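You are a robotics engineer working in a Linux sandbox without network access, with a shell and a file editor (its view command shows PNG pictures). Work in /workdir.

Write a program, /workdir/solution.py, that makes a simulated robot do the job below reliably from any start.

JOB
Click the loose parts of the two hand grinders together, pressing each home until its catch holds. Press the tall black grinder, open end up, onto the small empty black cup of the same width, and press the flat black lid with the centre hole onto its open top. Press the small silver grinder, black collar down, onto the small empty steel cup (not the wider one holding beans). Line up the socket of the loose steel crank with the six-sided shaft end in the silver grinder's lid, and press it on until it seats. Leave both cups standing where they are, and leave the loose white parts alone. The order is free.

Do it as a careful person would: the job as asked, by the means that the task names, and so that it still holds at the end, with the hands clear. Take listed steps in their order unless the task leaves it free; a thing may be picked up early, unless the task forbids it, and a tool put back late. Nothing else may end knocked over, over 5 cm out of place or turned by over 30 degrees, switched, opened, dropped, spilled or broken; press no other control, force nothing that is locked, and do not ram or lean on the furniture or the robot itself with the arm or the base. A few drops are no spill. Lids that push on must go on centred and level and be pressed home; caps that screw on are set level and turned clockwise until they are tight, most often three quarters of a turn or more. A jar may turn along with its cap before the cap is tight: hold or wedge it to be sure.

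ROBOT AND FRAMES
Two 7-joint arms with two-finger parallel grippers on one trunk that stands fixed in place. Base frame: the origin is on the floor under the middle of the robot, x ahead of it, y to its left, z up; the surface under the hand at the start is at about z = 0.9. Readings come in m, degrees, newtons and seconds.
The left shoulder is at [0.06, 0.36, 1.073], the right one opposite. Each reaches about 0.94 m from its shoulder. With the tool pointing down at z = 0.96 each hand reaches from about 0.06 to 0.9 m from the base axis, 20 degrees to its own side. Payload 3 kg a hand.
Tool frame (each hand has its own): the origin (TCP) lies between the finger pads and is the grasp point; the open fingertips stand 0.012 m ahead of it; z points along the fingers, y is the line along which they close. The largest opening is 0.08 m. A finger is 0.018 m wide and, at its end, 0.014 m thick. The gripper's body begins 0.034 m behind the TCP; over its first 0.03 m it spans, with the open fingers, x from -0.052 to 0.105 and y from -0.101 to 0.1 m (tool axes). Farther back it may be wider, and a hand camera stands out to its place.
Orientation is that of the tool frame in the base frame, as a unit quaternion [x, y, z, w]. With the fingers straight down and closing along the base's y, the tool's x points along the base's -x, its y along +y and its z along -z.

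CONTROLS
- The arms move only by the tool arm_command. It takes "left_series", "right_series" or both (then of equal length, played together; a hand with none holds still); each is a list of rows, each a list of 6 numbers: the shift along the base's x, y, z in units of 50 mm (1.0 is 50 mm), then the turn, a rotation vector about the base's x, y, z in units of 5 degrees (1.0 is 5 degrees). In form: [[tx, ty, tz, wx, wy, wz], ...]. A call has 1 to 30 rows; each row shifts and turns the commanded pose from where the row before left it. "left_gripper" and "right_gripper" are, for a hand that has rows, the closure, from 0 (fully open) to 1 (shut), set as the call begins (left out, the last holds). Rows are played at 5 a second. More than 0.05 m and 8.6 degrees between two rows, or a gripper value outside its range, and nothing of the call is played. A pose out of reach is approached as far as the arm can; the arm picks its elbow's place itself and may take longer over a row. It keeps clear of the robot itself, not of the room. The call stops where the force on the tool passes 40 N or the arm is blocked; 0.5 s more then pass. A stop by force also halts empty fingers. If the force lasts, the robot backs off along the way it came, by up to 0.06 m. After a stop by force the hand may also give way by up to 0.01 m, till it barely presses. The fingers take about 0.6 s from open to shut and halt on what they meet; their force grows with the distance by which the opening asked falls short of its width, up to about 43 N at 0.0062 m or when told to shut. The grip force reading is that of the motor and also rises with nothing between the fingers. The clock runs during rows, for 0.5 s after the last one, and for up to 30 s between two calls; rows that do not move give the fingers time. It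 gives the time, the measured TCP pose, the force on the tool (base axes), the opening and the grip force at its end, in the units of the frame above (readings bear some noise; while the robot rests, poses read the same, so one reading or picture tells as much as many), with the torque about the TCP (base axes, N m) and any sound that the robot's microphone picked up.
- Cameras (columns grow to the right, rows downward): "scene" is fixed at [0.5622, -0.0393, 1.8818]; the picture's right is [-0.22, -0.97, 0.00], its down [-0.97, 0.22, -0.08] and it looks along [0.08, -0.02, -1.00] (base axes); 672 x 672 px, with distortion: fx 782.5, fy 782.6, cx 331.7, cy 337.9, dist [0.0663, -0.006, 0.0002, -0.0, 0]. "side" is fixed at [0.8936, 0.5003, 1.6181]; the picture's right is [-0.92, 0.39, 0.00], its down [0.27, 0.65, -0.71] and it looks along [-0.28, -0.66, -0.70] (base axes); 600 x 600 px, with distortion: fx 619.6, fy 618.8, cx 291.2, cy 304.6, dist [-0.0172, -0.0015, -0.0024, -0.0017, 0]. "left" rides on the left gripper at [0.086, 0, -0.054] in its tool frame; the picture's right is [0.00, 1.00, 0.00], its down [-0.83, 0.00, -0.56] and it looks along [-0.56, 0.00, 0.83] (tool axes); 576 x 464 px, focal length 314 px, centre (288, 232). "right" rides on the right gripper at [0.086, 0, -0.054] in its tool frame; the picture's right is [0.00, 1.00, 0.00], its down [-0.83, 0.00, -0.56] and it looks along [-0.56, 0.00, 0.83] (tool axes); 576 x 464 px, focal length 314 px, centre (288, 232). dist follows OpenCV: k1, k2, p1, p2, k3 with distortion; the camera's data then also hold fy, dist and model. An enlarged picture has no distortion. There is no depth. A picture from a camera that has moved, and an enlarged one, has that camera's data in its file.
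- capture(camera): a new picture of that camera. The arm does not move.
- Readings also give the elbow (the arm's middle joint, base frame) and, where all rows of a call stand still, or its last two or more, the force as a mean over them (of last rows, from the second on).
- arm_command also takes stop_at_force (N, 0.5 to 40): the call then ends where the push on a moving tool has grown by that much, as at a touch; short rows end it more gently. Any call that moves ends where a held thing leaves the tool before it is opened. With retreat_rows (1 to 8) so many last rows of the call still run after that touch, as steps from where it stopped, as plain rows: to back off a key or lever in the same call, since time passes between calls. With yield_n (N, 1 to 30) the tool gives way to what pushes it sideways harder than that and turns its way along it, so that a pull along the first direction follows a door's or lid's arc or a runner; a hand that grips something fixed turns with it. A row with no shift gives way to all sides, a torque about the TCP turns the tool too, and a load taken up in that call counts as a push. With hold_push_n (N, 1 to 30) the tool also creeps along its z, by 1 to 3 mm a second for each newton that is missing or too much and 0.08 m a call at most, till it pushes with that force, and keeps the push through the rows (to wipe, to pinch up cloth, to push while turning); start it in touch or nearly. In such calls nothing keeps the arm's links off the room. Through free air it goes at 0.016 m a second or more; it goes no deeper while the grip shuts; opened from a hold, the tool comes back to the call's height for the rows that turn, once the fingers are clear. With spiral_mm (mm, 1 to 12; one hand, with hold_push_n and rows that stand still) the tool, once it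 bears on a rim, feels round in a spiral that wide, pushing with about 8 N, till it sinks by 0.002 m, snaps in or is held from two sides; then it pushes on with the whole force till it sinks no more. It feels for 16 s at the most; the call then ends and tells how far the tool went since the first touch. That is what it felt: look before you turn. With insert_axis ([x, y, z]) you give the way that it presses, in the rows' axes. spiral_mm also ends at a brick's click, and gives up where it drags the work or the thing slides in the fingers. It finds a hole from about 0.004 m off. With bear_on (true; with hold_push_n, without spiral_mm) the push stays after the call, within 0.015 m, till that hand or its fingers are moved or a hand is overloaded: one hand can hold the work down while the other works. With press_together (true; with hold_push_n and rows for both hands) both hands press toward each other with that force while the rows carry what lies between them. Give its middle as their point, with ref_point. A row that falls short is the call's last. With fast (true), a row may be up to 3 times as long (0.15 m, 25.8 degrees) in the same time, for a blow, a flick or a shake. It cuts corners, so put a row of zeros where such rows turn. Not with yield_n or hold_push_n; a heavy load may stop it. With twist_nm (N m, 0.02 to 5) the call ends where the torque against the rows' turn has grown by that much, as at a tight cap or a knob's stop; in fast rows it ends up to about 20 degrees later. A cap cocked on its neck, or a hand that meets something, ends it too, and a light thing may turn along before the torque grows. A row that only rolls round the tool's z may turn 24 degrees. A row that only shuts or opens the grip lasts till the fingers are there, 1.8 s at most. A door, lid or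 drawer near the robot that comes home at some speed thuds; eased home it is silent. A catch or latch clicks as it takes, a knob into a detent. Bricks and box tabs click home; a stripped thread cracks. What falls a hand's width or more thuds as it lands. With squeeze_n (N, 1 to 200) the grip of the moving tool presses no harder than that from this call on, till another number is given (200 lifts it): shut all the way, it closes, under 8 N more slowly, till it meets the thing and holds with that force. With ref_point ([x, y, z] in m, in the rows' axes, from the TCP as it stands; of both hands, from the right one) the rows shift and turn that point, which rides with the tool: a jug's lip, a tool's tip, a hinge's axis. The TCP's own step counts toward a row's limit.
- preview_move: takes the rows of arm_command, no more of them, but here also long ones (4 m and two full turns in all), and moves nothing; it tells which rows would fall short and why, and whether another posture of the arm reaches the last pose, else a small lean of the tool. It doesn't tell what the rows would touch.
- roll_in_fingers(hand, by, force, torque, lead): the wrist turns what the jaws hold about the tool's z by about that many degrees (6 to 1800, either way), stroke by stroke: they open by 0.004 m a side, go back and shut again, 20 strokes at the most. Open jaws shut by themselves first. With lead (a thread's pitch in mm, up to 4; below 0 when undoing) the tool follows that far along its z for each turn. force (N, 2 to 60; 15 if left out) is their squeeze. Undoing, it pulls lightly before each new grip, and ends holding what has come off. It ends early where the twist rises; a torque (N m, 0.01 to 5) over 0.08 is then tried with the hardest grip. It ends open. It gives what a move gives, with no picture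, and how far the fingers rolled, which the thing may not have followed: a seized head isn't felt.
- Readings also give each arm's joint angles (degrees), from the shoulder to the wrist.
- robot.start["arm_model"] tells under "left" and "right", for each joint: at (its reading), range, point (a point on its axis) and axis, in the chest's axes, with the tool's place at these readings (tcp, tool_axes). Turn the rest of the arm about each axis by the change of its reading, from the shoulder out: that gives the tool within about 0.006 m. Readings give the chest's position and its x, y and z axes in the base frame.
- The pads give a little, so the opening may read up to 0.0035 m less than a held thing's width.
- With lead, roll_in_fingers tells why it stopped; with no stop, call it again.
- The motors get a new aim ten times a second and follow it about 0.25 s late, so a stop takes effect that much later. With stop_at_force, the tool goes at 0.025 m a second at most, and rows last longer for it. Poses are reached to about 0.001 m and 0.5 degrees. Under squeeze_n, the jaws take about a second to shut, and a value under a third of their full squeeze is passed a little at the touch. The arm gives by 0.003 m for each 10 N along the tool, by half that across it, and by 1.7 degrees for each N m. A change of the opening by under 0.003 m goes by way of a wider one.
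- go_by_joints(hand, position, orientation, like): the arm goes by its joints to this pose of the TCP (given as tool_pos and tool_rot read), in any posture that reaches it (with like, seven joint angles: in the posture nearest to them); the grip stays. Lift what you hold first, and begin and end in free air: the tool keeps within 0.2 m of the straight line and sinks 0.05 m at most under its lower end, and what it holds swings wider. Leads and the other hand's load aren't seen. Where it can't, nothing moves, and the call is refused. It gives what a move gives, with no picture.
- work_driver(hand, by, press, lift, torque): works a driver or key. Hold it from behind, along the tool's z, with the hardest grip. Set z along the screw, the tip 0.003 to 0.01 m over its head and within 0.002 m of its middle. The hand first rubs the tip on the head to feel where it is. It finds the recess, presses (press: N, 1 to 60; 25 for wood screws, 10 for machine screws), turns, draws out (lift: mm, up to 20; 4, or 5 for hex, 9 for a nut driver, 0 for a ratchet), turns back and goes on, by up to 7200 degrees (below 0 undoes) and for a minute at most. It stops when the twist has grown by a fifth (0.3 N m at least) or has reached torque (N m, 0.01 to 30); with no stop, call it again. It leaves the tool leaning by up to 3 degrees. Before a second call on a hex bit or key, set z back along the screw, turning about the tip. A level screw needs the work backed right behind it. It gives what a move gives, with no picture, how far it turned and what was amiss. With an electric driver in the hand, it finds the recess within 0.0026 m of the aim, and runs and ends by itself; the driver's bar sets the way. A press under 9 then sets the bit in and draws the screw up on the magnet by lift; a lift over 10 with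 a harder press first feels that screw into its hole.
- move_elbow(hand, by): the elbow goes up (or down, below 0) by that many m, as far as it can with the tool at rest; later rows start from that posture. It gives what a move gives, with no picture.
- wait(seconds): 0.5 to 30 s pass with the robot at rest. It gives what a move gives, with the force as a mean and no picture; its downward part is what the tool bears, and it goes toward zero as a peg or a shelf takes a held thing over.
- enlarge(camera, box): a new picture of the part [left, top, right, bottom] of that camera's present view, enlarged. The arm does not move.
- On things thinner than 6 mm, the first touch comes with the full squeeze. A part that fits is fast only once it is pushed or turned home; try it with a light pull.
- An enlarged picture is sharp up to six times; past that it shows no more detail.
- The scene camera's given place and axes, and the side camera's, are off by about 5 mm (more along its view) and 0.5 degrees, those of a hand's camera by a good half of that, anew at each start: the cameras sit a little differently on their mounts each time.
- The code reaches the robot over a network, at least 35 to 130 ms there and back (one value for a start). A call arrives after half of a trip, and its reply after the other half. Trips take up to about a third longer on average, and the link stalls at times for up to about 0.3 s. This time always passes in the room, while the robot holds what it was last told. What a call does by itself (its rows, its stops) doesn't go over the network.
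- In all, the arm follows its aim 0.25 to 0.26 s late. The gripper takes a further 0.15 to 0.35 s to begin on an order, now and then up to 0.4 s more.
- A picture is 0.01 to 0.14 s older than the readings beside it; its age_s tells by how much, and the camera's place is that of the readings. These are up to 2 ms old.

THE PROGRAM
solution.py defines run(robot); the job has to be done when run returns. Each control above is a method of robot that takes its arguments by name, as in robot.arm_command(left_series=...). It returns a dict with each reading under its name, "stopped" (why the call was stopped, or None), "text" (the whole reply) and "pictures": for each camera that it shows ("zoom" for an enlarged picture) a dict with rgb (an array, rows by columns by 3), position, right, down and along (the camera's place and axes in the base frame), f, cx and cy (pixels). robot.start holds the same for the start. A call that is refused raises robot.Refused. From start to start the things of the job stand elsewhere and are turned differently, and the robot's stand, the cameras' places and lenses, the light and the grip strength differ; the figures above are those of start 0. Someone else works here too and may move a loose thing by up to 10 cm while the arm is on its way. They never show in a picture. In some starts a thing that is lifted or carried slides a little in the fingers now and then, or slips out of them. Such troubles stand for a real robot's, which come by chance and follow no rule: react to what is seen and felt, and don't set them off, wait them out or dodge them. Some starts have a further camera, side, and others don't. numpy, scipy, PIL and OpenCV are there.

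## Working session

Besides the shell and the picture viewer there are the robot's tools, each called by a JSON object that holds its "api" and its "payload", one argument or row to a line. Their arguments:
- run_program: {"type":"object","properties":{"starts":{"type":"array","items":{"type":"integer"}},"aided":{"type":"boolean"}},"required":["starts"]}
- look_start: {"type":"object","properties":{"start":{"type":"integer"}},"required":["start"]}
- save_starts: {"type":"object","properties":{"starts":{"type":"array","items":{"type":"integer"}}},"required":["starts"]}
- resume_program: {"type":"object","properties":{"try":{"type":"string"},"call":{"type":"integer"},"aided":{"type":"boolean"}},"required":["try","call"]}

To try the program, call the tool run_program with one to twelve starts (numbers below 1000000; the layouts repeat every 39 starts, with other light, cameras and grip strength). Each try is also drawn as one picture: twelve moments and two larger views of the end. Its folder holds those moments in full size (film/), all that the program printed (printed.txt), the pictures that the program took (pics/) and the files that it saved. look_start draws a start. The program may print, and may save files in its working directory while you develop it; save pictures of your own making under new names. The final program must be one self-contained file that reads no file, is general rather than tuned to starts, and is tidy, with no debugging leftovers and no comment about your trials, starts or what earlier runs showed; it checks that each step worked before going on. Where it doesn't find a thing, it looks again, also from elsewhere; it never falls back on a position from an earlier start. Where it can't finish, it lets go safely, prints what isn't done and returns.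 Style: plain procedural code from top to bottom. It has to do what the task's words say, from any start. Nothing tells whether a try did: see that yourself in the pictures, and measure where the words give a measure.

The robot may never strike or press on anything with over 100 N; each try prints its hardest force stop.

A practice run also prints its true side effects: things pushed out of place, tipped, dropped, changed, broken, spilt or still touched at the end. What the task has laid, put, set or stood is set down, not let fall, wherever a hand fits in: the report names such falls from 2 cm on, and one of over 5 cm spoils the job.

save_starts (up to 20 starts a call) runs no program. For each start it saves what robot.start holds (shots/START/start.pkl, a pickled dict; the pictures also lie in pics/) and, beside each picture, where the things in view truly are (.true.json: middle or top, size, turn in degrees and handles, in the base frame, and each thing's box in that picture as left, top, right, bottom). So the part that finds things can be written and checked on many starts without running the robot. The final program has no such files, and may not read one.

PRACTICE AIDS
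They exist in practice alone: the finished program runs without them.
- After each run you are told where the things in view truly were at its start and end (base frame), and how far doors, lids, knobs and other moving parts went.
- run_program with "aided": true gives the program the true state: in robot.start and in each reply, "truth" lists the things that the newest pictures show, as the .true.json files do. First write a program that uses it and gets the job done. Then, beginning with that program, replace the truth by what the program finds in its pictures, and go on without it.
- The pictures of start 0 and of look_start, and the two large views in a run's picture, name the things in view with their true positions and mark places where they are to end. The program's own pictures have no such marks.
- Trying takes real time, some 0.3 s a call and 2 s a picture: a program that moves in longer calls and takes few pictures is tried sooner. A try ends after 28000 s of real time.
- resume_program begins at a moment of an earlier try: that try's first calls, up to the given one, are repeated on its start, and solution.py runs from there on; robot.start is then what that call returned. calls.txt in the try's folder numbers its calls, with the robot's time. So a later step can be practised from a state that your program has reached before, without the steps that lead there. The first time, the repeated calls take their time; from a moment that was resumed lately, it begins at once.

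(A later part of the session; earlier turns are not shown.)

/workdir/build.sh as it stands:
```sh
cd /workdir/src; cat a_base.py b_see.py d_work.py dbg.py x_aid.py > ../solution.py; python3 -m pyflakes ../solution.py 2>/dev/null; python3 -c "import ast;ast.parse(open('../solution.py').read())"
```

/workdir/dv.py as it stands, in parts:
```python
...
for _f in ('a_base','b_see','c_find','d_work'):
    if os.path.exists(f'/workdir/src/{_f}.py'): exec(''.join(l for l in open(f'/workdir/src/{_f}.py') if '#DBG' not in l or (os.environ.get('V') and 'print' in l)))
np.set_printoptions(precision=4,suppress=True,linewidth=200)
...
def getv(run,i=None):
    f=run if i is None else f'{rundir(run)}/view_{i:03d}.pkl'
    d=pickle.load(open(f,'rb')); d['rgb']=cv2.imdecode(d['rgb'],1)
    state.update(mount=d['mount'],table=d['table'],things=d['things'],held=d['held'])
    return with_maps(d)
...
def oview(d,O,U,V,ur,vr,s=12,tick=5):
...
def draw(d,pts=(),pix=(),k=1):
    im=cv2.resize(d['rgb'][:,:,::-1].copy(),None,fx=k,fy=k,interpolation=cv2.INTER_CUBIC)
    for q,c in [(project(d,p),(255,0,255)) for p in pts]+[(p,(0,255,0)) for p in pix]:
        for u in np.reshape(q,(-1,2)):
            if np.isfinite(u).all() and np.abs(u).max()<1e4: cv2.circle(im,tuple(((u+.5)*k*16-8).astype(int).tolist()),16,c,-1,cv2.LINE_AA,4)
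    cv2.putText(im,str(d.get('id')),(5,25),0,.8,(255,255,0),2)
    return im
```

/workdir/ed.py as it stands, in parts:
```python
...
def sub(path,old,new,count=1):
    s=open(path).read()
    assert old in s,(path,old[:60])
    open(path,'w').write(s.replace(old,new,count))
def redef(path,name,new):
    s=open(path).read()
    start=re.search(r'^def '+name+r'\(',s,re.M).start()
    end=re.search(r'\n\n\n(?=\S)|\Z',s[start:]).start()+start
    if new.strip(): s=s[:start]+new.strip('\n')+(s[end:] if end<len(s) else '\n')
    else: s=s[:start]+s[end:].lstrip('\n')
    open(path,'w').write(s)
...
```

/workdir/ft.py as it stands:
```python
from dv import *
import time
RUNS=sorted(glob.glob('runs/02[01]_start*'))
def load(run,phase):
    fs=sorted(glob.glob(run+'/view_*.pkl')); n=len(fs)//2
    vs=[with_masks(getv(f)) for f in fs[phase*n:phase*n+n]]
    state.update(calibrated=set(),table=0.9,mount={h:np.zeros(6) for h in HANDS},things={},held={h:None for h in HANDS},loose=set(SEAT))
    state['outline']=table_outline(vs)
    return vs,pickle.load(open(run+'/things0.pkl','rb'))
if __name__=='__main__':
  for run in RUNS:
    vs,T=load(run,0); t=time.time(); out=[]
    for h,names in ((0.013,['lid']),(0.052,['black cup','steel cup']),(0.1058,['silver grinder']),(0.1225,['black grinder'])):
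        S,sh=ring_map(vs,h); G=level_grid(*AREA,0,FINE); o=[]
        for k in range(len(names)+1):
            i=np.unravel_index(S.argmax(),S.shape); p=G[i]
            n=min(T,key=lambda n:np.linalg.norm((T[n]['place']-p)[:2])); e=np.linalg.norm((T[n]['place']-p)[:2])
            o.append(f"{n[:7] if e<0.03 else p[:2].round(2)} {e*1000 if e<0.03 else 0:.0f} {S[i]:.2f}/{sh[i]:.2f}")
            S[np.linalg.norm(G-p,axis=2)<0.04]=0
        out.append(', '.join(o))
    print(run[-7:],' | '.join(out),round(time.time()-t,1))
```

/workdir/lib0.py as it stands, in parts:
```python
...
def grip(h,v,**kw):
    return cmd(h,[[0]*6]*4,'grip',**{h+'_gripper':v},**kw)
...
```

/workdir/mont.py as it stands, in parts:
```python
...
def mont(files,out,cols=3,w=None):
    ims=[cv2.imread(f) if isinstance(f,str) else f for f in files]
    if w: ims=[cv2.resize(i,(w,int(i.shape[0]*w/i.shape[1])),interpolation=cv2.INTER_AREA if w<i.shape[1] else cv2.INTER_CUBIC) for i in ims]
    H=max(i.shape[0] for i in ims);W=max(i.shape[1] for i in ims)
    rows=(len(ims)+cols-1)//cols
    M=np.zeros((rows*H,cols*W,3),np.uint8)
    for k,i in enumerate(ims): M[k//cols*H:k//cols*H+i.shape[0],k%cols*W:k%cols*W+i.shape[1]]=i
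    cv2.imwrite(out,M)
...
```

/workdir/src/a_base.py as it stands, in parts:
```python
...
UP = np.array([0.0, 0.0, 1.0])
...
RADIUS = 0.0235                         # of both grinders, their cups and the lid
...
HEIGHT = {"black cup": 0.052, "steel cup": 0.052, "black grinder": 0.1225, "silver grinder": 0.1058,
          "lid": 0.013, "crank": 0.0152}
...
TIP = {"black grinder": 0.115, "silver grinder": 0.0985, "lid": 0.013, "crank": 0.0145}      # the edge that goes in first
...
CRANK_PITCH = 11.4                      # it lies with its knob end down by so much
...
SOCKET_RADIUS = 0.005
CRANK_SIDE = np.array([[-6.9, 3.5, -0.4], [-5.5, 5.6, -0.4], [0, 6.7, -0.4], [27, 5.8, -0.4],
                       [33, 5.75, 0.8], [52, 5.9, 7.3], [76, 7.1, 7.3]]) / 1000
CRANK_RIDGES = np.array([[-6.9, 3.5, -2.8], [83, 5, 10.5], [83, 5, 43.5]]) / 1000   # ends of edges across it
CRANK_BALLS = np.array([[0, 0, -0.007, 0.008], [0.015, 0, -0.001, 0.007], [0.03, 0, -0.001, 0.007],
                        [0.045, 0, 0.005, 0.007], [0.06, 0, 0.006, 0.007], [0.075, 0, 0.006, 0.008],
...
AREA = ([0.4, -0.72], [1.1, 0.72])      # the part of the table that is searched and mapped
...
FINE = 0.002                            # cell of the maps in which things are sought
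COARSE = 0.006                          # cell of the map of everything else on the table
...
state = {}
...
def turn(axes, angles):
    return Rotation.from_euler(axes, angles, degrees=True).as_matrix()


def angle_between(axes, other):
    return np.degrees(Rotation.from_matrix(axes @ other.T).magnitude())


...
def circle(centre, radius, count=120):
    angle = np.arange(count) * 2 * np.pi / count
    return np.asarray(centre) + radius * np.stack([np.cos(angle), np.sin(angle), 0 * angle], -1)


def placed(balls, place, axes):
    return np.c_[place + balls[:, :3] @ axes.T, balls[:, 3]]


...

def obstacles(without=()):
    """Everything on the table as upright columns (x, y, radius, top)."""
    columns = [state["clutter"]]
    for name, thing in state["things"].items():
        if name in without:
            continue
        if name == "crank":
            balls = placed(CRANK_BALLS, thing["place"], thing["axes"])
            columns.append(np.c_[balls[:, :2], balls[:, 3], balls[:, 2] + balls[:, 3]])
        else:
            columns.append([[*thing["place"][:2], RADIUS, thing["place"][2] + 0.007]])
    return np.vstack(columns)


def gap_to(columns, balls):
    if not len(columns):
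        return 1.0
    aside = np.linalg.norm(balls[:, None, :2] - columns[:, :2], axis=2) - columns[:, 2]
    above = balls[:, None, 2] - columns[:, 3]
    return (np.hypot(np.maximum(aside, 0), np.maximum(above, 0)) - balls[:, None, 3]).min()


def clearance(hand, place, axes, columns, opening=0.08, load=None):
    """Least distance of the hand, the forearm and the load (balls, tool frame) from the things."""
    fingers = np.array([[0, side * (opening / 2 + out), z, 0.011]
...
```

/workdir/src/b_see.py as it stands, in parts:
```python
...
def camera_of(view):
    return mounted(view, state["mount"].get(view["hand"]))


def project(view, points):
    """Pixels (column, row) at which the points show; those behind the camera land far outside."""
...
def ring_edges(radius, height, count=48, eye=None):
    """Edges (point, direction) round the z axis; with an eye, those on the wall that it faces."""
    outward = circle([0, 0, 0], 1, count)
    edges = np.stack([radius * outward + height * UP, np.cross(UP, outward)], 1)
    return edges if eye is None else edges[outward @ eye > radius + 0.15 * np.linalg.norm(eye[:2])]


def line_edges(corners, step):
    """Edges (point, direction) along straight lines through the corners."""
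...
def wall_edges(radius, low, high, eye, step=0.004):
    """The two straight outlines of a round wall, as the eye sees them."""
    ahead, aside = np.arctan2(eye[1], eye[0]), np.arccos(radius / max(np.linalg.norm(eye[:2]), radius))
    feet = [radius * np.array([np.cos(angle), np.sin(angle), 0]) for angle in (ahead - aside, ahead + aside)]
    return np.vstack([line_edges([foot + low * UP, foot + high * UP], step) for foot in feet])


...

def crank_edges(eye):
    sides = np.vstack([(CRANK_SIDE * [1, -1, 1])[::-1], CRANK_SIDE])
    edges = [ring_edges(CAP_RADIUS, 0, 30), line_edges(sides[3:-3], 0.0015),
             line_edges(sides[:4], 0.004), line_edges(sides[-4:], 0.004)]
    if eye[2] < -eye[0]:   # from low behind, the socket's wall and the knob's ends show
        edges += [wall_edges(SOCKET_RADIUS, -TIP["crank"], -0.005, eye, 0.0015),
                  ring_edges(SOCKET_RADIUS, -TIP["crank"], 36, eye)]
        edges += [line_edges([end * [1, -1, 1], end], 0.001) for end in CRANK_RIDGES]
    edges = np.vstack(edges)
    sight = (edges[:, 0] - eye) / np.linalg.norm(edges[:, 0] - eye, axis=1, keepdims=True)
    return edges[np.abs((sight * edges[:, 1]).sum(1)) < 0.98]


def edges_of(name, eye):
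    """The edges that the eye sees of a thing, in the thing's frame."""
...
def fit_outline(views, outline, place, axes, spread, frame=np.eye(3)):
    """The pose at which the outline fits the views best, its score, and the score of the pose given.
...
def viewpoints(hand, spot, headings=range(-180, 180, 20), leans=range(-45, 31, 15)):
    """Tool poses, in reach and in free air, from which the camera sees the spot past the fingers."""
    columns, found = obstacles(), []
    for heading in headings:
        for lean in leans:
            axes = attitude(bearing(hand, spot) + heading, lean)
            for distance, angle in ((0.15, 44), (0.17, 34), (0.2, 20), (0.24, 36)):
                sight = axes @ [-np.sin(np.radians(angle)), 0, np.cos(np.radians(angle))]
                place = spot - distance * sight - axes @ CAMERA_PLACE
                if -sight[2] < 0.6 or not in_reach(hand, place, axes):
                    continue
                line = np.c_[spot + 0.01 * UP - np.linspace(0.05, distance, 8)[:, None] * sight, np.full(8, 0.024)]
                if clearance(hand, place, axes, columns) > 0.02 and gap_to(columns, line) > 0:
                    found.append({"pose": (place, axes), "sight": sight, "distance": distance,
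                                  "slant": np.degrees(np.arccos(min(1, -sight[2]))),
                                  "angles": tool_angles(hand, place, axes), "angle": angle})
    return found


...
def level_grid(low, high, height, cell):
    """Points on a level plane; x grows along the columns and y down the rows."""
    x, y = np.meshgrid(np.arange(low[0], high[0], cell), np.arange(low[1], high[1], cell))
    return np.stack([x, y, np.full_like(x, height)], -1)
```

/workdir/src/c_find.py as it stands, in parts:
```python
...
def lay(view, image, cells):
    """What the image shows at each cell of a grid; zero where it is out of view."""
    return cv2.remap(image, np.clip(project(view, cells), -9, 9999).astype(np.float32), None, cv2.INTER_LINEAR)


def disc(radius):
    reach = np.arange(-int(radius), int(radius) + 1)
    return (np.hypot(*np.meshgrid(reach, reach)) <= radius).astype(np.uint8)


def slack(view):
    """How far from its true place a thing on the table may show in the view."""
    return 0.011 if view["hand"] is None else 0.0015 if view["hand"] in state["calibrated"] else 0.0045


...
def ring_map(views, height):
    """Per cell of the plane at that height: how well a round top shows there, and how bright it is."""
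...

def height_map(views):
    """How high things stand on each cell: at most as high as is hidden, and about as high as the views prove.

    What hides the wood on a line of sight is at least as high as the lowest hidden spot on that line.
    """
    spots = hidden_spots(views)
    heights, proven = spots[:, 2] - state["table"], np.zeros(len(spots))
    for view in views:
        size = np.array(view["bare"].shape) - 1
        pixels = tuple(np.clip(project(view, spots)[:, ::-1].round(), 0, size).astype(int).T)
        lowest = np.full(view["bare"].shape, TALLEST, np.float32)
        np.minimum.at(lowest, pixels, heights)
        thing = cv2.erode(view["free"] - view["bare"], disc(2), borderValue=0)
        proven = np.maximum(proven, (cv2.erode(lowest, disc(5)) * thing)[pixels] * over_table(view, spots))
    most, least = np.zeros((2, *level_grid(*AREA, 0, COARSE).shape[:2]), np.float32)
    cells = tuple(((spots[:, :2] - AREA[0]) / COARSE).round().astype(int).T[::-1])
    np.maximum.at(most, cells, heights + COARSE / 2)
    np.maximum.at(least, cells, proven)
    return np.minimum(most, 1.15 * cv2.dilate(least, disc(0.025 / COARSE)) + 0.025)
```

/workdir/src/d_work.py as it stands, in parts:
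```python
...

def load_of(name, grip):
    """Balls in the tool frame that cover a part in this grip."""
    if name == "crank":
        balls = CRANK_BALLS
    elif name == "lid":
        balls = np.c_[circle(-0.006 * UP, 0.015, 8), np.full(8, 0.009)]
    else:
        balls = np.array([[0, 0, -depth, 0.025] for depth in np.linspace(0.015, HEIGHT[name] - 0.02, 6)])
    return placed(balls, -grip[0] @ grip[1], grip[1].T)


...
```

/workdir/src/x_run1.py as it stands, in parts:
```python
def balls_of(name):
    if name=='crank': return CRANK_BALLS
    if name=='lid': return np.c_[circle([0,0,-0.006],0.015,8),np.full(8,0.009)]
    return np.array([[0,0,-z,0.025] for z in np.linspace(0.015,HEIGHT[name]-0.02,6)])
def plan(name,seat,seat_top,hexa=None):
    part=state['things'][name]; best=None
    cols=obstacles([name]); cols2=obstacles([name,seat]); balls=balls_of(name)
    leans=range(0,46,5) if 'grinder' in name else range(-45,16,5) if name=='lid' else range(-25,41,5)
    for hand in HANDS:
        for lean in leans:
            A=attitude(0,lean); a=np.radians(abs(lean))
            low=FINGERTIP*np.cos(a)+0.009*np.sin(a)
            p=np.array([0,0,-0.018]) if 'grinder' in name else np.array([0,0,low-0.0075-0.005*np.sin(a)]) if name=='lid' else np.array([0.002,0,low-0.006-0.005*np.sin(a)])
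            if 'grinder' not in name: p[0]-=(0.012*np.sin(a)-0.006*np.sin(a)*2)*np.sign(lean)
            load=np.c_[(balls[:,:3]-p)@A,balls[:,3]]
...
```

View /workdir/v/m1.png

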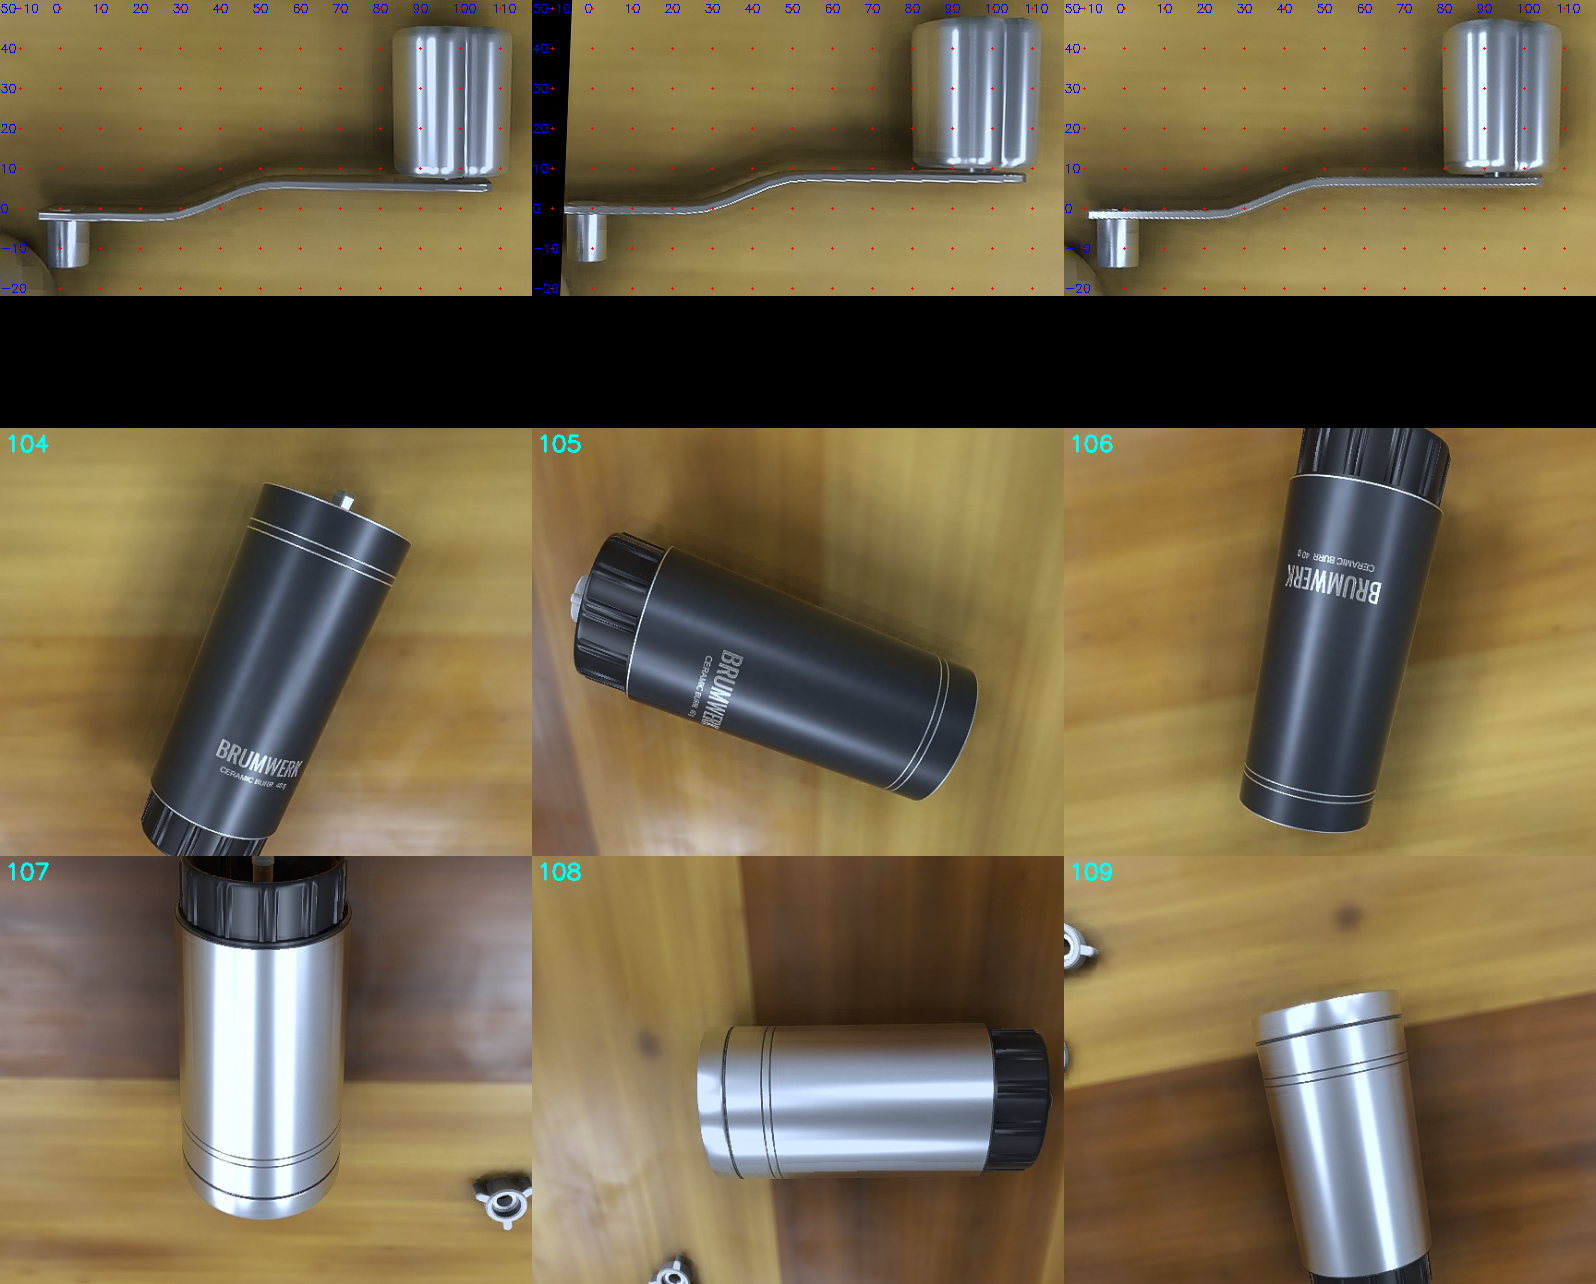

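```bash
cd /workdir; sed -i 's/b_see.py d_work.py/b_see.py c_find.py d_work.py/' build.sh; python3 - <<'EOF'
from ed import *
sub(A,'''CRANK_BALLS =''','''KNOB = np.array([0.095, 0, 0.027])      # the middle of the knob, which spins
KNOB_SIZE = np.array([0.028, 0.019, 0.035])
CRANK_BALLS =''')
sub(B,'''def crank_edges(eye):
''','''def crank_profile(eye):
    """The crank's edges for an eye beside it."""
    near = np.vstack([CRANK_SIDE[2:], [0.1, 0.0071, 0.0073]]) * [1, np.sign(eye[1]), 1]
    edges = [line_edges(near, 0.004), line_edges(near - 0.0022 * UP, 0.004),
             wall_edges(SOCKET_RADIUS, -TIP["crank"], -0.004, eye, 0.002),
             ring_edges(SOCKET_RADIUS, -TIP["crank"], 18, eye)]
    length, _, height = KNOB_SIZE / 2
    knob = [wall_edges(length, 0.002 - height, height - 0.002, eye - KNOB, 0.003)]
    knob += [line_edges([[x, near[0, 1], end] for x in (0.004 - length, length - 0.004)], 0.003) for end in (-height, height)]
    return np.vstack(edges + [np.vstack(knob) + [KNOB, np.zeros(3)]])


def crank_edges(eye):
    if eye[2] < 0.65 * abs(eye[1]) and abs(eye[1]) > 0.5 * abs(eye[0] - 0.05):
        return crank_profile(eye)
''')
sub(A,'''def obstacles(without=()):''','''def balls_of(name):
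    """Balls (x, y, z, radius) in a thing's own frame that cover it."""
    if name == "crank":
        return CRANK_BALLS
    if name == "lid":
        return np.c_[circle(-0.006 * UP, 0.015, 8), np.full(8, 0.009)]
    return np.array([[0, 0, -depth, 0.025] for depth in np.linspace(0.015, HEIGHT[name] - 0.02, 6)])


def is_fallen(name):
    return state["things"][name]["axes"][2, 2] < 0.5


def obstacles(without=()):''')
redef(A,'obstacles','''
def obstacles(without=()):
    """The things of the job as upright columns (x, y, radius, top)."""
    columns = [np.zeros((0, 4))]
    for name, thing in state["things"].items():
        if name in without:
            continue
        if name == "crank" or is_fallen(name):
            balls = placed(balls_of(name), thing["place"], thing["axes"])
            columns.append(np.c_[balls[:, :2], balls[:, 3], balls[:, 2] + balls[:, 3]])
        else:
            columns.append([[*thing["place"][:2], RADIUS, thing["place"][2] + 0.007]])
    return np.vstack(columns)
''')
redef(A,'gap_to','''
def gap_to(columns, balls):
    """Least distance of the balls from the columns and from everything else that stands on the table."""
    cells = ((balls[:, :3] - [*AREA[0], state["table"]]) / COARSE).T[::-1]
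    others = ndimage.map_coordinates(state["room"], cells, order=1, mode="nearest")
    aside = np.linalg.norm(balls[:, None, :2] - columns[:, :2], axis=2) - columns[:, 2]
    above = balls[:, None, 2] - columns[:, 3]
    things = np.hypot(np.maximum(aside, 0), np.maximum(above, 0)).min(1, initial=1)
    return (np.minimum(things, others) - balls[:, 3]).min()
''')
redef(D,'load_of','''
def load_of(name, grip):
    """Balls in the tool frame that cover a part in this grip."""
    return placed(balls_of(name), -grip[0] @ grip[1], grip[1].T)
''')
sub(C,'''        thing = cv2.erode(view["free"] - view["bare"], disc(2), borderValue=0)
''','''        thing = cv2.erode(view["free"] - view["bare"], disc(2), borderValue=0) * ~known_pixels(view)
''')
sub(C,"1.15 * cv2.dilate(least, disc(0.025 / COARSE)) + 0.025","1.4 * cv2.dilate(least, disc(0.03 / COARSE)) + 0.025")
sub(C,'''def height_map(''','''def known_pixels(view):
    """Where in the view the things show whose places are known."""
    mask, eye = np.zeros(view["bare"].shape, np.uint8), camera_of(view)[0]
    for name, thing in state["things"].items():
        for ball in placed(balls_of(name), thing["place"], thing["axes"]):
            radius = 1.3 * (ball[3] + slack(view)) * view["f"] / np.linalg.norm(ball[:3] - eye)
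            cv2.circle(mask, np.clip(project(view, ball[:3]), -999, 9999).astype(int).tolist(), round(radius), 1, -1)
    return mask > 0


def height_map(''')
open(C,'a').write('''

def unexplained(heights):
    """The height map without the things whose places are known."""
    columns, cells = obstacles(), level_grid(*AREA, 0, COARSE)
    aside = np.linalg.norm(cells[..., None, :2] - columns[:, :2], axis=3) - columns[:, 2]
    return heights * (aside.min(2, initial=1) > 0.012)


def rests_of(name):
    """The ways in which a part can lie along the table's x: its axes and its origin's height."""
    if name == "crank":
        return [(turn("y", CRANK_PITCH), HEIGHT[name])] + [(turn("YX", [-2.5, roll]), 0.0067) for roll in (-89, 89)]
    return [(turn("y", 90), RADIUS)] if "grinder" in name else []


def footprint_matches(name, rest, height, covered, count):
    """The poses at which the footprint of a part at rest best matches the covered cells of the table."""
    cells, matches = level_grid(*AREA, state["table"] + height, COARSE), []
    offsets = level_grid([-25 * COARSE] * 2, [25.5 * COARSE] * 2, 0, COARSE)
    for heading in range(0, 360, 6):
        balls = placed(balls_of(name), np.zeros(3), turn("z", heading) @ rest)
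        aside = (np.linalg.norm(offsets[..., None, :2] - balls[:, :2], axis=3) - balls[:, 3]).min(2)
        inside, around = aside < 0.002, np.abs(aside - 0.016) < 0.008
        match = cv2.filter2D(covered, -1, inside / inside.sum() - around / around.sum())
        for row, column in np.argwhere((match > 0.3) & (match == cv2.dilate(match, disc(4)))):
            matches.append((match[row, column], cells[row, column], turn("z", heading) @ rest))
    poses = []
    for _, place, axes in sorted(matches, key=lambda match: -match[0]):
        if all(np.linalg.norm(place - other[0]) > 0.04 or angle_between(axes, other[1]) > 40 for other in poses):
            poses.append((place, axes))
            print("     match", _.round(2), end="")  #DBG
        if len(poses) == count:
            break
    return poses


def find_lying(views, name, covered):
    """The best (score, place, axes) for a part that lies on the covered cells of the table."""
    found = [(0, None, None)]
    for rest, height in rests_of(name):
        for place, axes in footprint_matches(name, rest, height, covered, 4 if "grinder" in name else 3):
            points = placed(balls_of(name), place, axes)[:, :3]
            showing = [view for view in views if view["hand"] and lay(view, view["free"], points[None]).min() > 0.9]
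            showing.sort(key=lambda view: np.linalg.norm((camera_of(view)[0] - points.mean(0))[:2]))
            fits = [fit_outline([view], lambda eye: edges_of(name, eye), place, axes, [0.014, 0.014, 0, 0, 0, 9])
                    for view in showing[:2]]
            if fits:
                found.append((sum(fit[2] for fit in fits) / 2, *fits[0][:2]))
    state["found"] = sorted(found, key=lambda one: -one[0])  #DBG
    return max(found, key=lambda one: one[0])
''')
sub('dv.py',"if '#DBG' not in l or","if '#DBG' not in l or 'state[\"found\"]' in l or")
EOF
cat > ft3.py <<'EOF'
from ft import *
def desc(f): 
    if f[1] is None: return '-'
    A=f[2]; return f"{f[0]:.2f} {f[1][:2].round(3)} h{np.degrees(np.arctan2(*(A[1::-1,0] if abs(A[2,0])<0.5 else A[1::-1,2]))):.0f} r{np.degrees(np.arcsin(A[2,1])):.0f}"
for ph in map(int,sys.argv[1]):
  for run in RUNS:
    vs,T=load(run,ph); t=time.time()
    state['things']={n:T[n] for n in T if n!='crank' and (ph==0 or 'cup' in n)}
    H=unexplained(height_map(vs)); out=[]
    for name in (['crank'] if ph==0 else ['black grinder','silver grinder','crank']):
        f=find_lying(vs,name,(H>0).astype(np.float32)); out.append(name[:5]+' '+' / '.join(desc(x) for x in state['found'][:2]))
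        if f[1] is not None and name!='crank': state['things'][name]={'place':f[1],'axes':f[2]}; H=unexplained(H)
    print(run[-7:],' | '.join(out),'' if ph else T['crank']['place'][:2].round(3),round(time.time()-t),flush=True)
EOF
python3 ft3.py 0 > v/o0.txt & python3 ft3.py 1; wait; cat v/o0.txt
```

```text
_start0 black 0.38 [ 0.777 -0.182] h-99 r0 / 0.32 [ 0.798 -0.072] h78 r0 | silve 0.22 [ 0.839 -0.311] h-130 r0 / 0.21 [ 0.906 -0.232] h50 r0 | crank 0.46 [ 0.628 -0.222] h99 r-87 / 0.40 [ 0.623 -0.214] h107 r0  14
_start3 black 0.32 [0.881 0.083] h32 r0 / 0.29 [0.785 0.023] h-148 r0 | silve 0.23 [1.06 0.17] h-2 r0 / 0.19 [ 0.723 -0.261] h27 r0 | crank 0.64 [ 0.629 -0.229] h90 r0 / 0.48 [ 0.628 -0.311] h27 r0  15
_start5 black 0.42 [ 0.653 -0.038] h-138 r0 / 0.37 [ 0.807 -0.073] h58 r0 | silve 0.27 [1.061 0.232] h14 r0 / 0.22 [ 0.8   -0.087] h57 r0 | crank 0.71 [ 0.601 -0.122] h90 r0 / 0.37 [ 0.586 -0.024] h-88 r0  15
_start9 black 0.37 [ 0.72  -0.237] h-93 r0 / 0.35 [ 0.729 -0.126] h85 r0 | silve 0.21 [1.061 0.119] h-7 r0 / 0.16 [0.966 0.118] h-179 r0 | crank 0.59 [ 0.581 -0.225] h74 r0 / 0.33 [ 0.689 -0.285] h139 r0  15
_start1 black 0.39 [0.665 0.092] h152 r0 / 0.37 [ 0.811 -0.235] h-146 r0 | silve 0.20 [ 0.806 -0.238] h-147 r0 / 0.17 [ 0.895 -0.186] h30 r0 | crank 0.48 [ 0.625 -0.191] h86 r-87 / 0.44 [ 0.621 -0.185] h93 r0  12
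start11 black 0.48 [ 0.887 -0.3  ] h0 r0 / 0.43 [0.613 0.031] h159 r0 | silve 0.26 [0.606 0.034] h159 r0 / 0.23 [ 0.703 -0.003] h-21 r0 | crank 0.50 [ 0.583 -0.255] h92 r-87 / 0.35 [ 0.579 -0.255] h99 r0  16
start12 black 0.37 [0.561 0.095] h154 r0 / 0.37 [ 0.737 -0.398] h-66 r0 | silve 0.15 [ 0.635 -0.532] h45 r0 / 0.14 [ 0.738 -0.404] h-67 r0 | crank 0.56 [ 0.732 -0.378] h115 r0 / 0.38 [ 0.69  -0.281] h-58 r87  14
start14 black 0.35 [0.86  0.039] h27 r0 / 0.34 [ 0.761 -0.013] h-151 r0 | silve 0.25 [ 0.571 -0.356] h-153 r0 / 0.23 [ 0.664 -0.311] h25 r0 | crank 0.43 [ 0.598 -0.185] h61 r-87 / 0.40 [ 0.596 -0.179] h69 r0  15
start16 black 0.35 [0.785 0.149] h71 r0 / 0.30 [0.751 0.042] h-107 r0 | silve 0.20 [ 0.722 -0.117] h95 r0 / 0.17 [ 0.732 -0.22 ] h-84 r0 | crank 0.46 [ 0.654 -0.192] h92 r0 / 0.31 [0.626 0.447] h87 r0  16
_start2 black 0.33 [ 0.617 -0.137] h151 r0 / 0.32 [ 0.751 -0.094] h-93 r0 | silve 0.25 [1.062 0.23 ] h12 r0 / 0.18 [ 0.596 -0.476] h135 r0 | crank 0.51 [ 0.757 -0.083] h93 r0 / 0.42 [0.756 0.007] h-94 r0  13
_start4 black 0.39 [ 0.859 -0.316] h-34 r0 / 0.36 [ 0.76  -0.146] h-90 r0 | silve 0.14 [ 0.759 -0.05 ] h90 r0 / 0.13 [ 0.758 -0.153] h-91 r0 | crank 0.60 [ 0.607 -0.189] h89 r0 / 0.40 [ 0.596 -0.1  ] h-91 r0  12
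_start7 black 0.32 [ 0.814 -0.15 ] h-95 r0 / 0.31 [ 0.737 -0.388] h-109 r0 | silve 0.21 [ 0.745 -0.374] h-107 r0 / 0.17 [ 0.771 -0.275] h76 r0 | crank 0.44 [ 0.652 -0.172] h84 r-87 / 0.41 [ 0.65  -0.164] h89 r0  12
_start0 crank 0.64 [ 0.66 -0.23] h90 r0 / 0.35 [ 0.665 -0.122] h-95 r0 [ 0.66  -0.228] 9
_start3 crank 0.65 [ 0.61  -0.181] h90 r0 / 0.34 [1.094 0.153] h-169 r87 [ 0.61  -0.178] 8
_start5 crank 0.61 [ 0.611 -0.129] h90 r0 / 0.43 [ 0.598 -0.041] h-89 r0 [ 0.61  -0.128] 9
_start9 crank 0.63 [ 0.609 -0.226] h89 r0 / 0.37 [ 0.601 -0.228] h102 r87 [ 0.61  -0.228] 8
_start1 crank 0.63 [ 0.661 -0.178] h92 r0 / 0.41 [ 0.661 -0.101] h-91 r0 [ 0.66  -0.178] 9
start11 crank 0.64 [ 0.61  -0.227] h89 r0 / 0.38 [ 0.603 -0.231] h92 r-87 [ 0.61  -0.228] 8
start12 crank 0.66 [ 0.559 -0.18 ] h90 r0 / 0.40 [ 0.548 -0.092] h-91 r0 [ 0.56  -0.178] 6
start14 crank 0.67 [ 0.563 -0.223] h90 r0 / 0.38 [ 0.555 -0.227] h91 r-87 [ 0.56  -0.228] 6
start16 crank 0.63 [ 0.614 -0.18 ] h90 r0 / 0.34 [ 0.601 -0.091] h-89 r0 [ 0.61  -0.178] 7
_start2 crank 0.59 [ 0.608 -0.125] h90 r0 / 0.33 [ 0.588 -0.125] h83 r-87 [ 0.61  -0.128] 8
_start4 crank 0.61 [ 0.608 -0.178] h90 r0 / 0.36 [ 0.6   -0.182] h93 r-87 [ 0.61  -0.178] 8
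_start7 crank 0.60 [ 0.661 -0.178] h91 r0 / 0.36 [ 0.666 -0.171] h111 r87 [ 0.66  -0.178] 8
```

```bash
cd /workdir; cat > ft4.py <<'EOF'
from ft import *
for ids,spot,hd in (((101,102,103),[0.586,-0.209],92),((104,105,106),[0.665,0.008],159),((107,108,109),[0.838,-0.298],0)):
  for i in ids[::2]:
    d=getv('022_start11',i); out=[]
    for name in ('black grinder','silver grinder','crank'):
        o=[]
        for rest,h in rests_of(name):
            for flip in (0,180):
                A=turn('z',hd+flip)@rest
                mid=(balls_of(name)[:,:3].max(0)+balls_of(name)[:,:3].min(0))/2*([1,0,0] if name=='crank' else 1)
                P=np.r_[(np.r_[spot,0]-A@mid)[:2],0.9+h]
                t=time.time(); f=fit_outline([d],lambda eye:edges_of(name,eye),P,A,[0.014,0.014,0,0,0,9]); o.append(f'{f[2]:.2f}')
        out.append(name[:5]+' '+' '.join(o))
    print(i,' | '.join(out),round(time.time()-t,2))
EOF
python3 ft4.py
```

```text
101 black 0.19 0.15 | silve 0.20 0.10 | crank 0.32 0.27 0.59 0.42 0.26 0.23 0.27
103 black 0.17 0.14 | silve 0.17 0.09 | crank 0.33 0.25 0.65 0.39 0.23 0.22 0.22
104 black 0.50 0.36 | silve 0.40 0.16 | crank 0.47 0.51 0.35 0.36 0.34 0.35 0.21
106 black 0.51 0.35 | silve 0.39 0.15 | crank 0.47 0.52 0.40 0.35 0.39 0.40 0.2
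107 black 0.37 0.27 | silve 0.38 0.27 | crank 0.41 0.50 0.27 0.32 0.29 0.29 0.21
109 black 0.25 0.23 | silve 0.19 0.10 | crank 0.49 0.37 0.35 0.33 0.33 0.32 0.22
```

```bash
cd /workdir; cat > ft4.py <<'EOF'
from ft import *
ims=[]
for ids,spot,hd,name in (((104,105,106),[0.665,0.008],159,'black grinder'),((107,108,109),[0.838,-0.298],0,'silver grinder')):
  for i in ids:
    d=getv('022_start11',i); o=[]
    for rest,h in rests_of(name):
            for flip in (0,180):
                A=turn('z',hd+flip)@rest
                mid=(balls_of(name)[:,:3].max(0)+balls_of(name)[:,:3].min(0))/2*([1,0,0] if name=='crank' else 1)
                P=np.r_[(np.r_[spot,0]-A@mid)[:2],0.9+h]
                f=fit_outline([d],lambda eye:edges_of(name,eye),P,A,[0.014,0.014,0.004,0,0,9]); o.append(f'{f[2]:.2f} {f[0].round(4)}')
                if not flip: ims.append(draw(d,[f[0]+edges_of(name,(camera_of(d)[0]-f[0])@f[1])[:,0]@f[1].T]))
    print(i,' | '.join(o))
mont(ims,'v/m1.png',3)
EOF
python3 ft4.py; cat > ft3.py <<'EOF'
from ft import *
for run in RUNS[int(sys.argv[1])::2]:
    vs,T=load(run,1); t=time.time()
    state['things']={n:T[n] for n in T if 'cup' in n}
    H=unexplained(height_map(vs)); print(run[-7:],end='')
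    G=level_grid(*AREA,0.935,COARSE); sh=np.sum([lay(v,np.dstack([v['shade']*v['free'],v['free']]),G) for v in vs],0); sh=sh[...,0]/(sh[...,1]+1e-6)
    for name in ['black grinder','crank']:
        for rest,h in rests_of(name):
            print(' |',end='')
            for p,A in footprint_matches(name,rest,h,(H>0).astype(np.float32),6 if name!='crank' else 2)[::2 if name!='crank' else 1]:
                c=placed(balls_of(name),p,A)[:,:3]; print('',c.mean(0)[:2].round(2),round(float(ndimage.map_coordinates(sh,((c[:,:2]-AREA[0])/COARSE).T[::-1]).mean()),1) if name!='crank' else '',end='')
    print(flush=True)
EOF
V=1 python3 ft3.py 0 > v/o0.txt & V=1 python3 ft3.py 1 | sed 's/ *match//g; s/\[ /[/g; s/  */ /g'; wait; cat v/o0.txt | sed 's/ *match//g; s/\[ /[/g; s/  */ /g'
```

```text
104 0.60 [0.6122 0.0295 0.9269] | 0.37 [ 0.7169 -0.011   0.9239]
105 0.70 [0.6118 0.0258 0.9276] | 0.34 [ 0.7153 -0.0131  0.9236]
106 0.60 [0.6133 0.0261 0.9268] | 0.35 [ 0.7166 -0.015   0.9235]
107 0.56 [ 0.8722 -0.2964  0.9259] | 0.31 [ 0.773  -0.2984  0.9218]
108 0.22 [ 0.8828 -0.2977  0.9205] | 0.19 [ 0.7796 -0.2995  0.9255]
109 0.23 [ 0.885  -0.2992  0.9253] | 0.25 [ 0.7825 -0.3     0.9277]
_start3 | 0.91 0.9 0.78 0.78 0.74 0.7 [0.83 0.05] 0.7 [1.03 0.17] 0.6 [1.15 0.17] 0.0 | 0.85 0.76 [0.63 -0.18] [0.63 -0.17] | 0.75 0.73 [0.69 -0.28] [0.84 0.04] | 0.75 0.73 [0.66 -0.29] [0.63 -0.18] 
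_start9 | 0.8 0.78 0.7 0.7 0.69 0.69 [0.72 -0.18] 0.7 [0.66 0.38] 1.1 [1.02 0.12] 0.7 | 0.88 0.78 [0.6 -0.18] [0.6 -0.17] | 0.77 0.74 [1.03 0.12] [0.59 -0.17] | 0.8 0.76 [1.03 0.12] [0.6 -0.17] 
start11 | 0.81 0.81 0.81 0.8 0.68 0.68 [0.67 0.01] 0.6 [0.82 -0.3 ] 1.1 [0.77 -0.63] 1.0 | 0.77 0.77 [0.66 0.01] [0.67 0.01] | 0.78 0.74 [0.66 0.01] [0.67 0.01] | 0.78 0.75 [0.67 0.01] [0.67 0.01] 
start14 | 0.92 0.9 0.69 0.69 0.67 0.66 [0.8 0.01] 0.7 [0.6 -0.34] 1.1 [0.59 -0.57] 0.4 | 0.81 0.72 [0.61 -0.14] [0.81 0.01] | 0.77 0.74 [0.81 0.01] [0.61 -0.14] | 0.76 0.74 [0.81 0.01] [0.81 0.01] 
_start2 | 0.9 0.9 0.75 0.74 0.69 0.69 [0.75 -0.03] 0.7 [0.66 -0.15] 1.4 [0.63 -0.52] 0.4 | 0.77 0.74 [0.66 -0.15] [0.75 -0.04] | 0.77 0.77 [0.66 -0.15] [0.75 -0.03] | 0.77 0.76 [0.76 -0.03] [0.66 -0.15] 
_start7 | 0.88 0.88 0.73 0.73 0.71 0.69 [0.82 -0.09] 0.7 [0.76 -0.33] 1.3 [0.68 0.71] 0.1 | 0.76 0.75 [0.82 -0.09] [0.82 -0.1 ] | 0.79 0.74 [0.82 -0.09] [0.76 -0.34] | 0.78 0.74 [0.82 -0.09] [0.82 -0.1 ] 
_start0 | 0.95 0.87 0.87 0.8 0.78 0.7 [1.09 0.12] 0.2 [0.78 -0.13] 0.5 [0.87 -0.28] 1.2 | 0.78 0.75 [0.61 -0.18] [0.78 -0.12] | 0.78 0.78 [0.78 -0.12] [0.79 -0.13] | 0.78 0.78 [0.79 -0.13] [0.79 -0.12] 
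_start5 | 0.91 0.91 0.76 0.75 0.66 0.65 [0.7 -0. ] 0.7 [0.78 -0.13] 1.4 [0.66 -0.51] 0.5 | 0.95 0.85 [0.6 -0.07] [0.6 -0.06] | 0.79 0.76 [0.6 -0.07] [0.69 0. ] | 0.76 0.75 [0.81 0.63] [0.6 -0.07] 
_start1 | 0.86 0.86 0.83 0.81 0.8 0.71 [0.71 0.07] 0.7 [1.09 0.17] 0.3 [0.84 -0.21] 1.2 | 0.75 0.74 [0.72 0.06] [0.72 0.07] | 0.8 0.76 [0.72 0.06] [0.71 0.06] | 0.77 0.76 [0.72 0.06] [0.72 0.07] 
start12 | 0.82 0.82 0.78 0.78 0.66 0.66 [0.61 0.07] 0.7 [0.72 -0.35] 1.5 [0.59 0.39] 0.8 | 0.78 0.77 [0.61 0.07] [0.62 0.07] | 0.8 0.79 [0.61 0.07] [0.62 0.06] | 0.77 0.77 [0.62 0.07] [0.61 0.07] 
start16 | 0.83 0.83 0.72 0.71 0.7 0.69 [0.77 0.09] 0.6 [0.63 0.47] 1.0 [0.64 0.71] 0.1 | 0.79 0.79 [0.77 0.09] [0.76 0.09] | 0.79 0.78 [0.77 0.1 ] [0.77 0.09] | 0.79 0.78 [0.77 0.1 ] [0.77 0.09] 
_start4 | 0.91 0.91 0.8 0.8 0.75 0.74 [0.76 -0.09] 0.8 [0.81 -0.29] 1.4 [0.85 0.58] 1.6 | 0.91 0.78 [0.61 -0.14] [0.61 -0.14] | 0.77 0.76 [0.61 -0.13] [0.76 -0.09] | 0.77 0.76 [0.61 -0.14] [0.76 -0.09] 
```

View /workdir/v/m1.png

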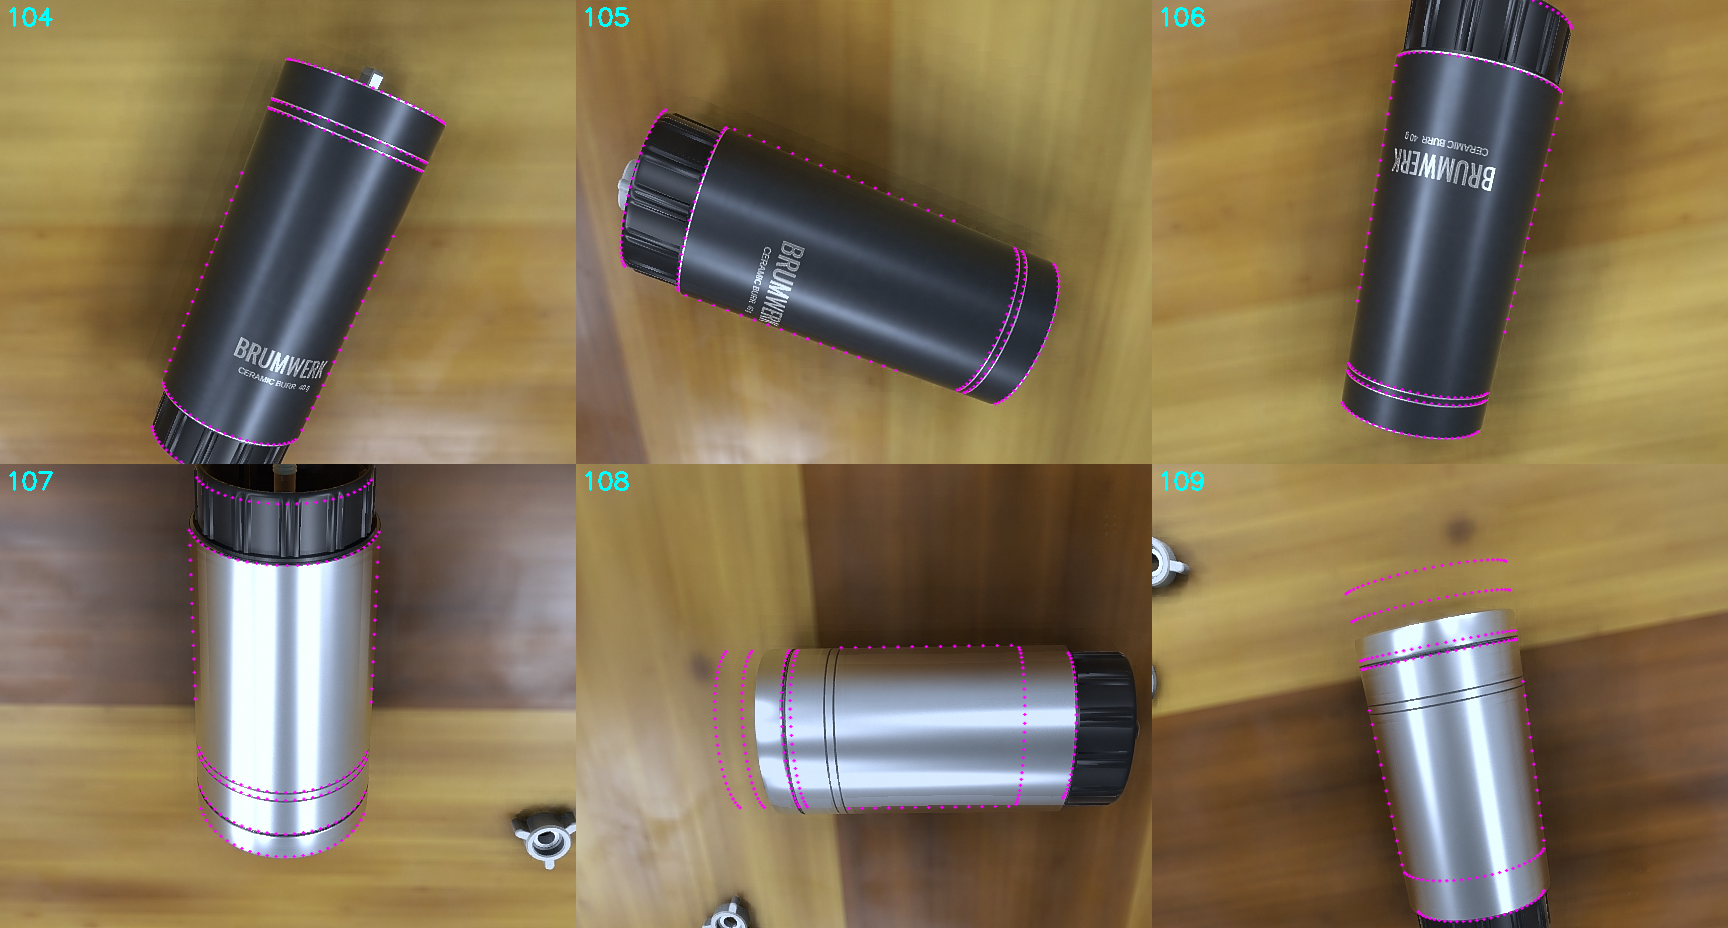

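```bash
cd /workdir; cat > ft3.py <<'EOF'
from ft import *
SH={'lid':(0.3,1),'black cup':(0,.3),'steel cup':(.3,1),'silver grinder':(.75,9),'black grinder':(0,.75)}
for run in RUNS[int(sys.argv[1])::2]:
    vs,T=load(run,1); out=[]; G=level_grid(*AREA,0,FINE); m=1
    for n in ('black cup','steel cup','lid','silver grinder','black grinder'):
        S,sh=ring_map(vs,HEIGHT[n]); S=S*np.where((sh>SH[n][0])&(sh<SH[n][1]),1,.5)*m
        i=np.unravel_index(S.argmax(),S.shape); p=G[i]; m=m*(np.linalg.norm(G-p,axis=2)>0.04); S=S*m
        out.append(f"{n[:7]} {np.linalg.norm((T[n]['place']-p)[:2])*1000:.0f} {ring_map(vs,HEIGHT[n])[0][i]:.2f}/{sh[i]:.2f} ({S.max():.2f})")
    print(run[-7:],' | '.join(out),flush=True)
EOF
python3 ft3.py 0 > v/o0.txt & python3 ft3.py 1; wait; cat v/o0.txt
```

```text
_start3 black c 2 0.39/0.11 (0.19) | steel c 2 0.38/0.58 (0.25) | lid 4 0.51/0.58 (0.23) | silver  486 0.18/0.76 (0.15) | black g 296 0.19/0.28 (0.16)
_start9 black c 4 0.45/0.08 (0.22) | steel c 4 0.43/0.49 (0.24) | lid 4 0.50/0.69 (0.26) | silver  512 0.19/0.82 (0.18) | black g 612 0.16/0.26 (0.14)
start11 black c 4 0.42/0.15 (0.23) | steel c 2 0.47/0.63 (0.26) | lid 4 0.48/0.65 (0.21) | silver  818 0.28/1.86 (0.16) | black g 522 0.16/0.64 (0.16)
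start14 black c 1 0.46/0.12 (0.21) | steel c 3 0.41/0.57 (0.29) | lid 18 0.50/0.66 (0.20) | silver  778 0.18/0.82 (0.17) | black g 245 0.18/0.74 (0.16)
_start2 black c 4 0.47/0.08 (0.19) | steel c 1 0.39/0.50 (0.29) | lid 8 0.50/0.63 (0.19) | silver  454 0.16/0.82 (0.16) | black g 300 0.17/0.48 (0.15)
_start7 black c 1 0.46/0.12 (0.23) | steel c 3 0.45/0.54 (0.24) | lid 2 0.53/0.70 (0.31) | silver  455 0.17/0.98 (0.17) | black g 313 0.22/0.37 (0.15)
_start0 black c 3 0.44/0.14 (0.26) | steel c 3 0.41/0.53 (0.25) | lid 23 0.43/0.69 (0.26) | silver  458 0.20/0.96 (0.17) | black g 459 0.21/0.73 (0.17)
_start5 black c 2 0.44/0.12 (0.20) | steel c 0 0.41/0.49 (0.31) | lid 52 0.50/0.64 (0.20) | silver  485 0.17/0.86 (0.15) | black g 477 0.14/0.38 (0.13)
_start1 black c 4 0.48/0.08 (0.26) | steel c 2 0.40/0.65 (0.25) | lid 68 0.39/0.44 (0.20) | silver  456 0.16/1.01 (0.15) | black g 283 0.20/0.16 (0.17)
start12 black c 1 0.49/0.09 (0.20) | steel c 1 0.40/0.52 (0.27) | lid 12 0.51/0.61 (0.22) | silver  469 0.18/0.76 (0.17) | black g 704 0.17/0.23 (0.17)
start16 black c 2 0.47/0.11 (0.22) | steel c 2 0.43/0.50 (0.31) | lid 23 0.46/0.69 (0.22) | silver  806 0.18/2.13 (0.16) | black g 276 0.20/0.24 (0.19)
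_start4 black c 2 0.46/0.11 (0.20) | steel c 1 0.40/0.54 (0.29) | lid 16 0.50/0.61 (0.19) | silver  775 0.20/0.81 (0.19) | black g 349 0.20/0.74 (0.18)
```

```bash
cd /workdir; python3 - <<'EOF'
from ft import *
ims=[]
for run in (RUNS[4],RUNS[0]):
  vs,T=load(run,1); S,sh=ring_map(vs,0.013); S=S*(sh<1); p=level_grid(*AREA,0.913,FINE)[np.unravel_index(S.argmax(),S.shape)]; print(run,p)
  for v in vs:
    if v['hand']=='left': ims.append(oview(v,p,[1,0,0],[0,1,0],(-45,45),(-45,45),s=4,tick=100))
mont(ims,'v/m1.png',4)
EOF
```

```text
runs/021_start1 [0.826 0.242 0.913]
runs/020_start0 [0.79  0.242 0.913]
```

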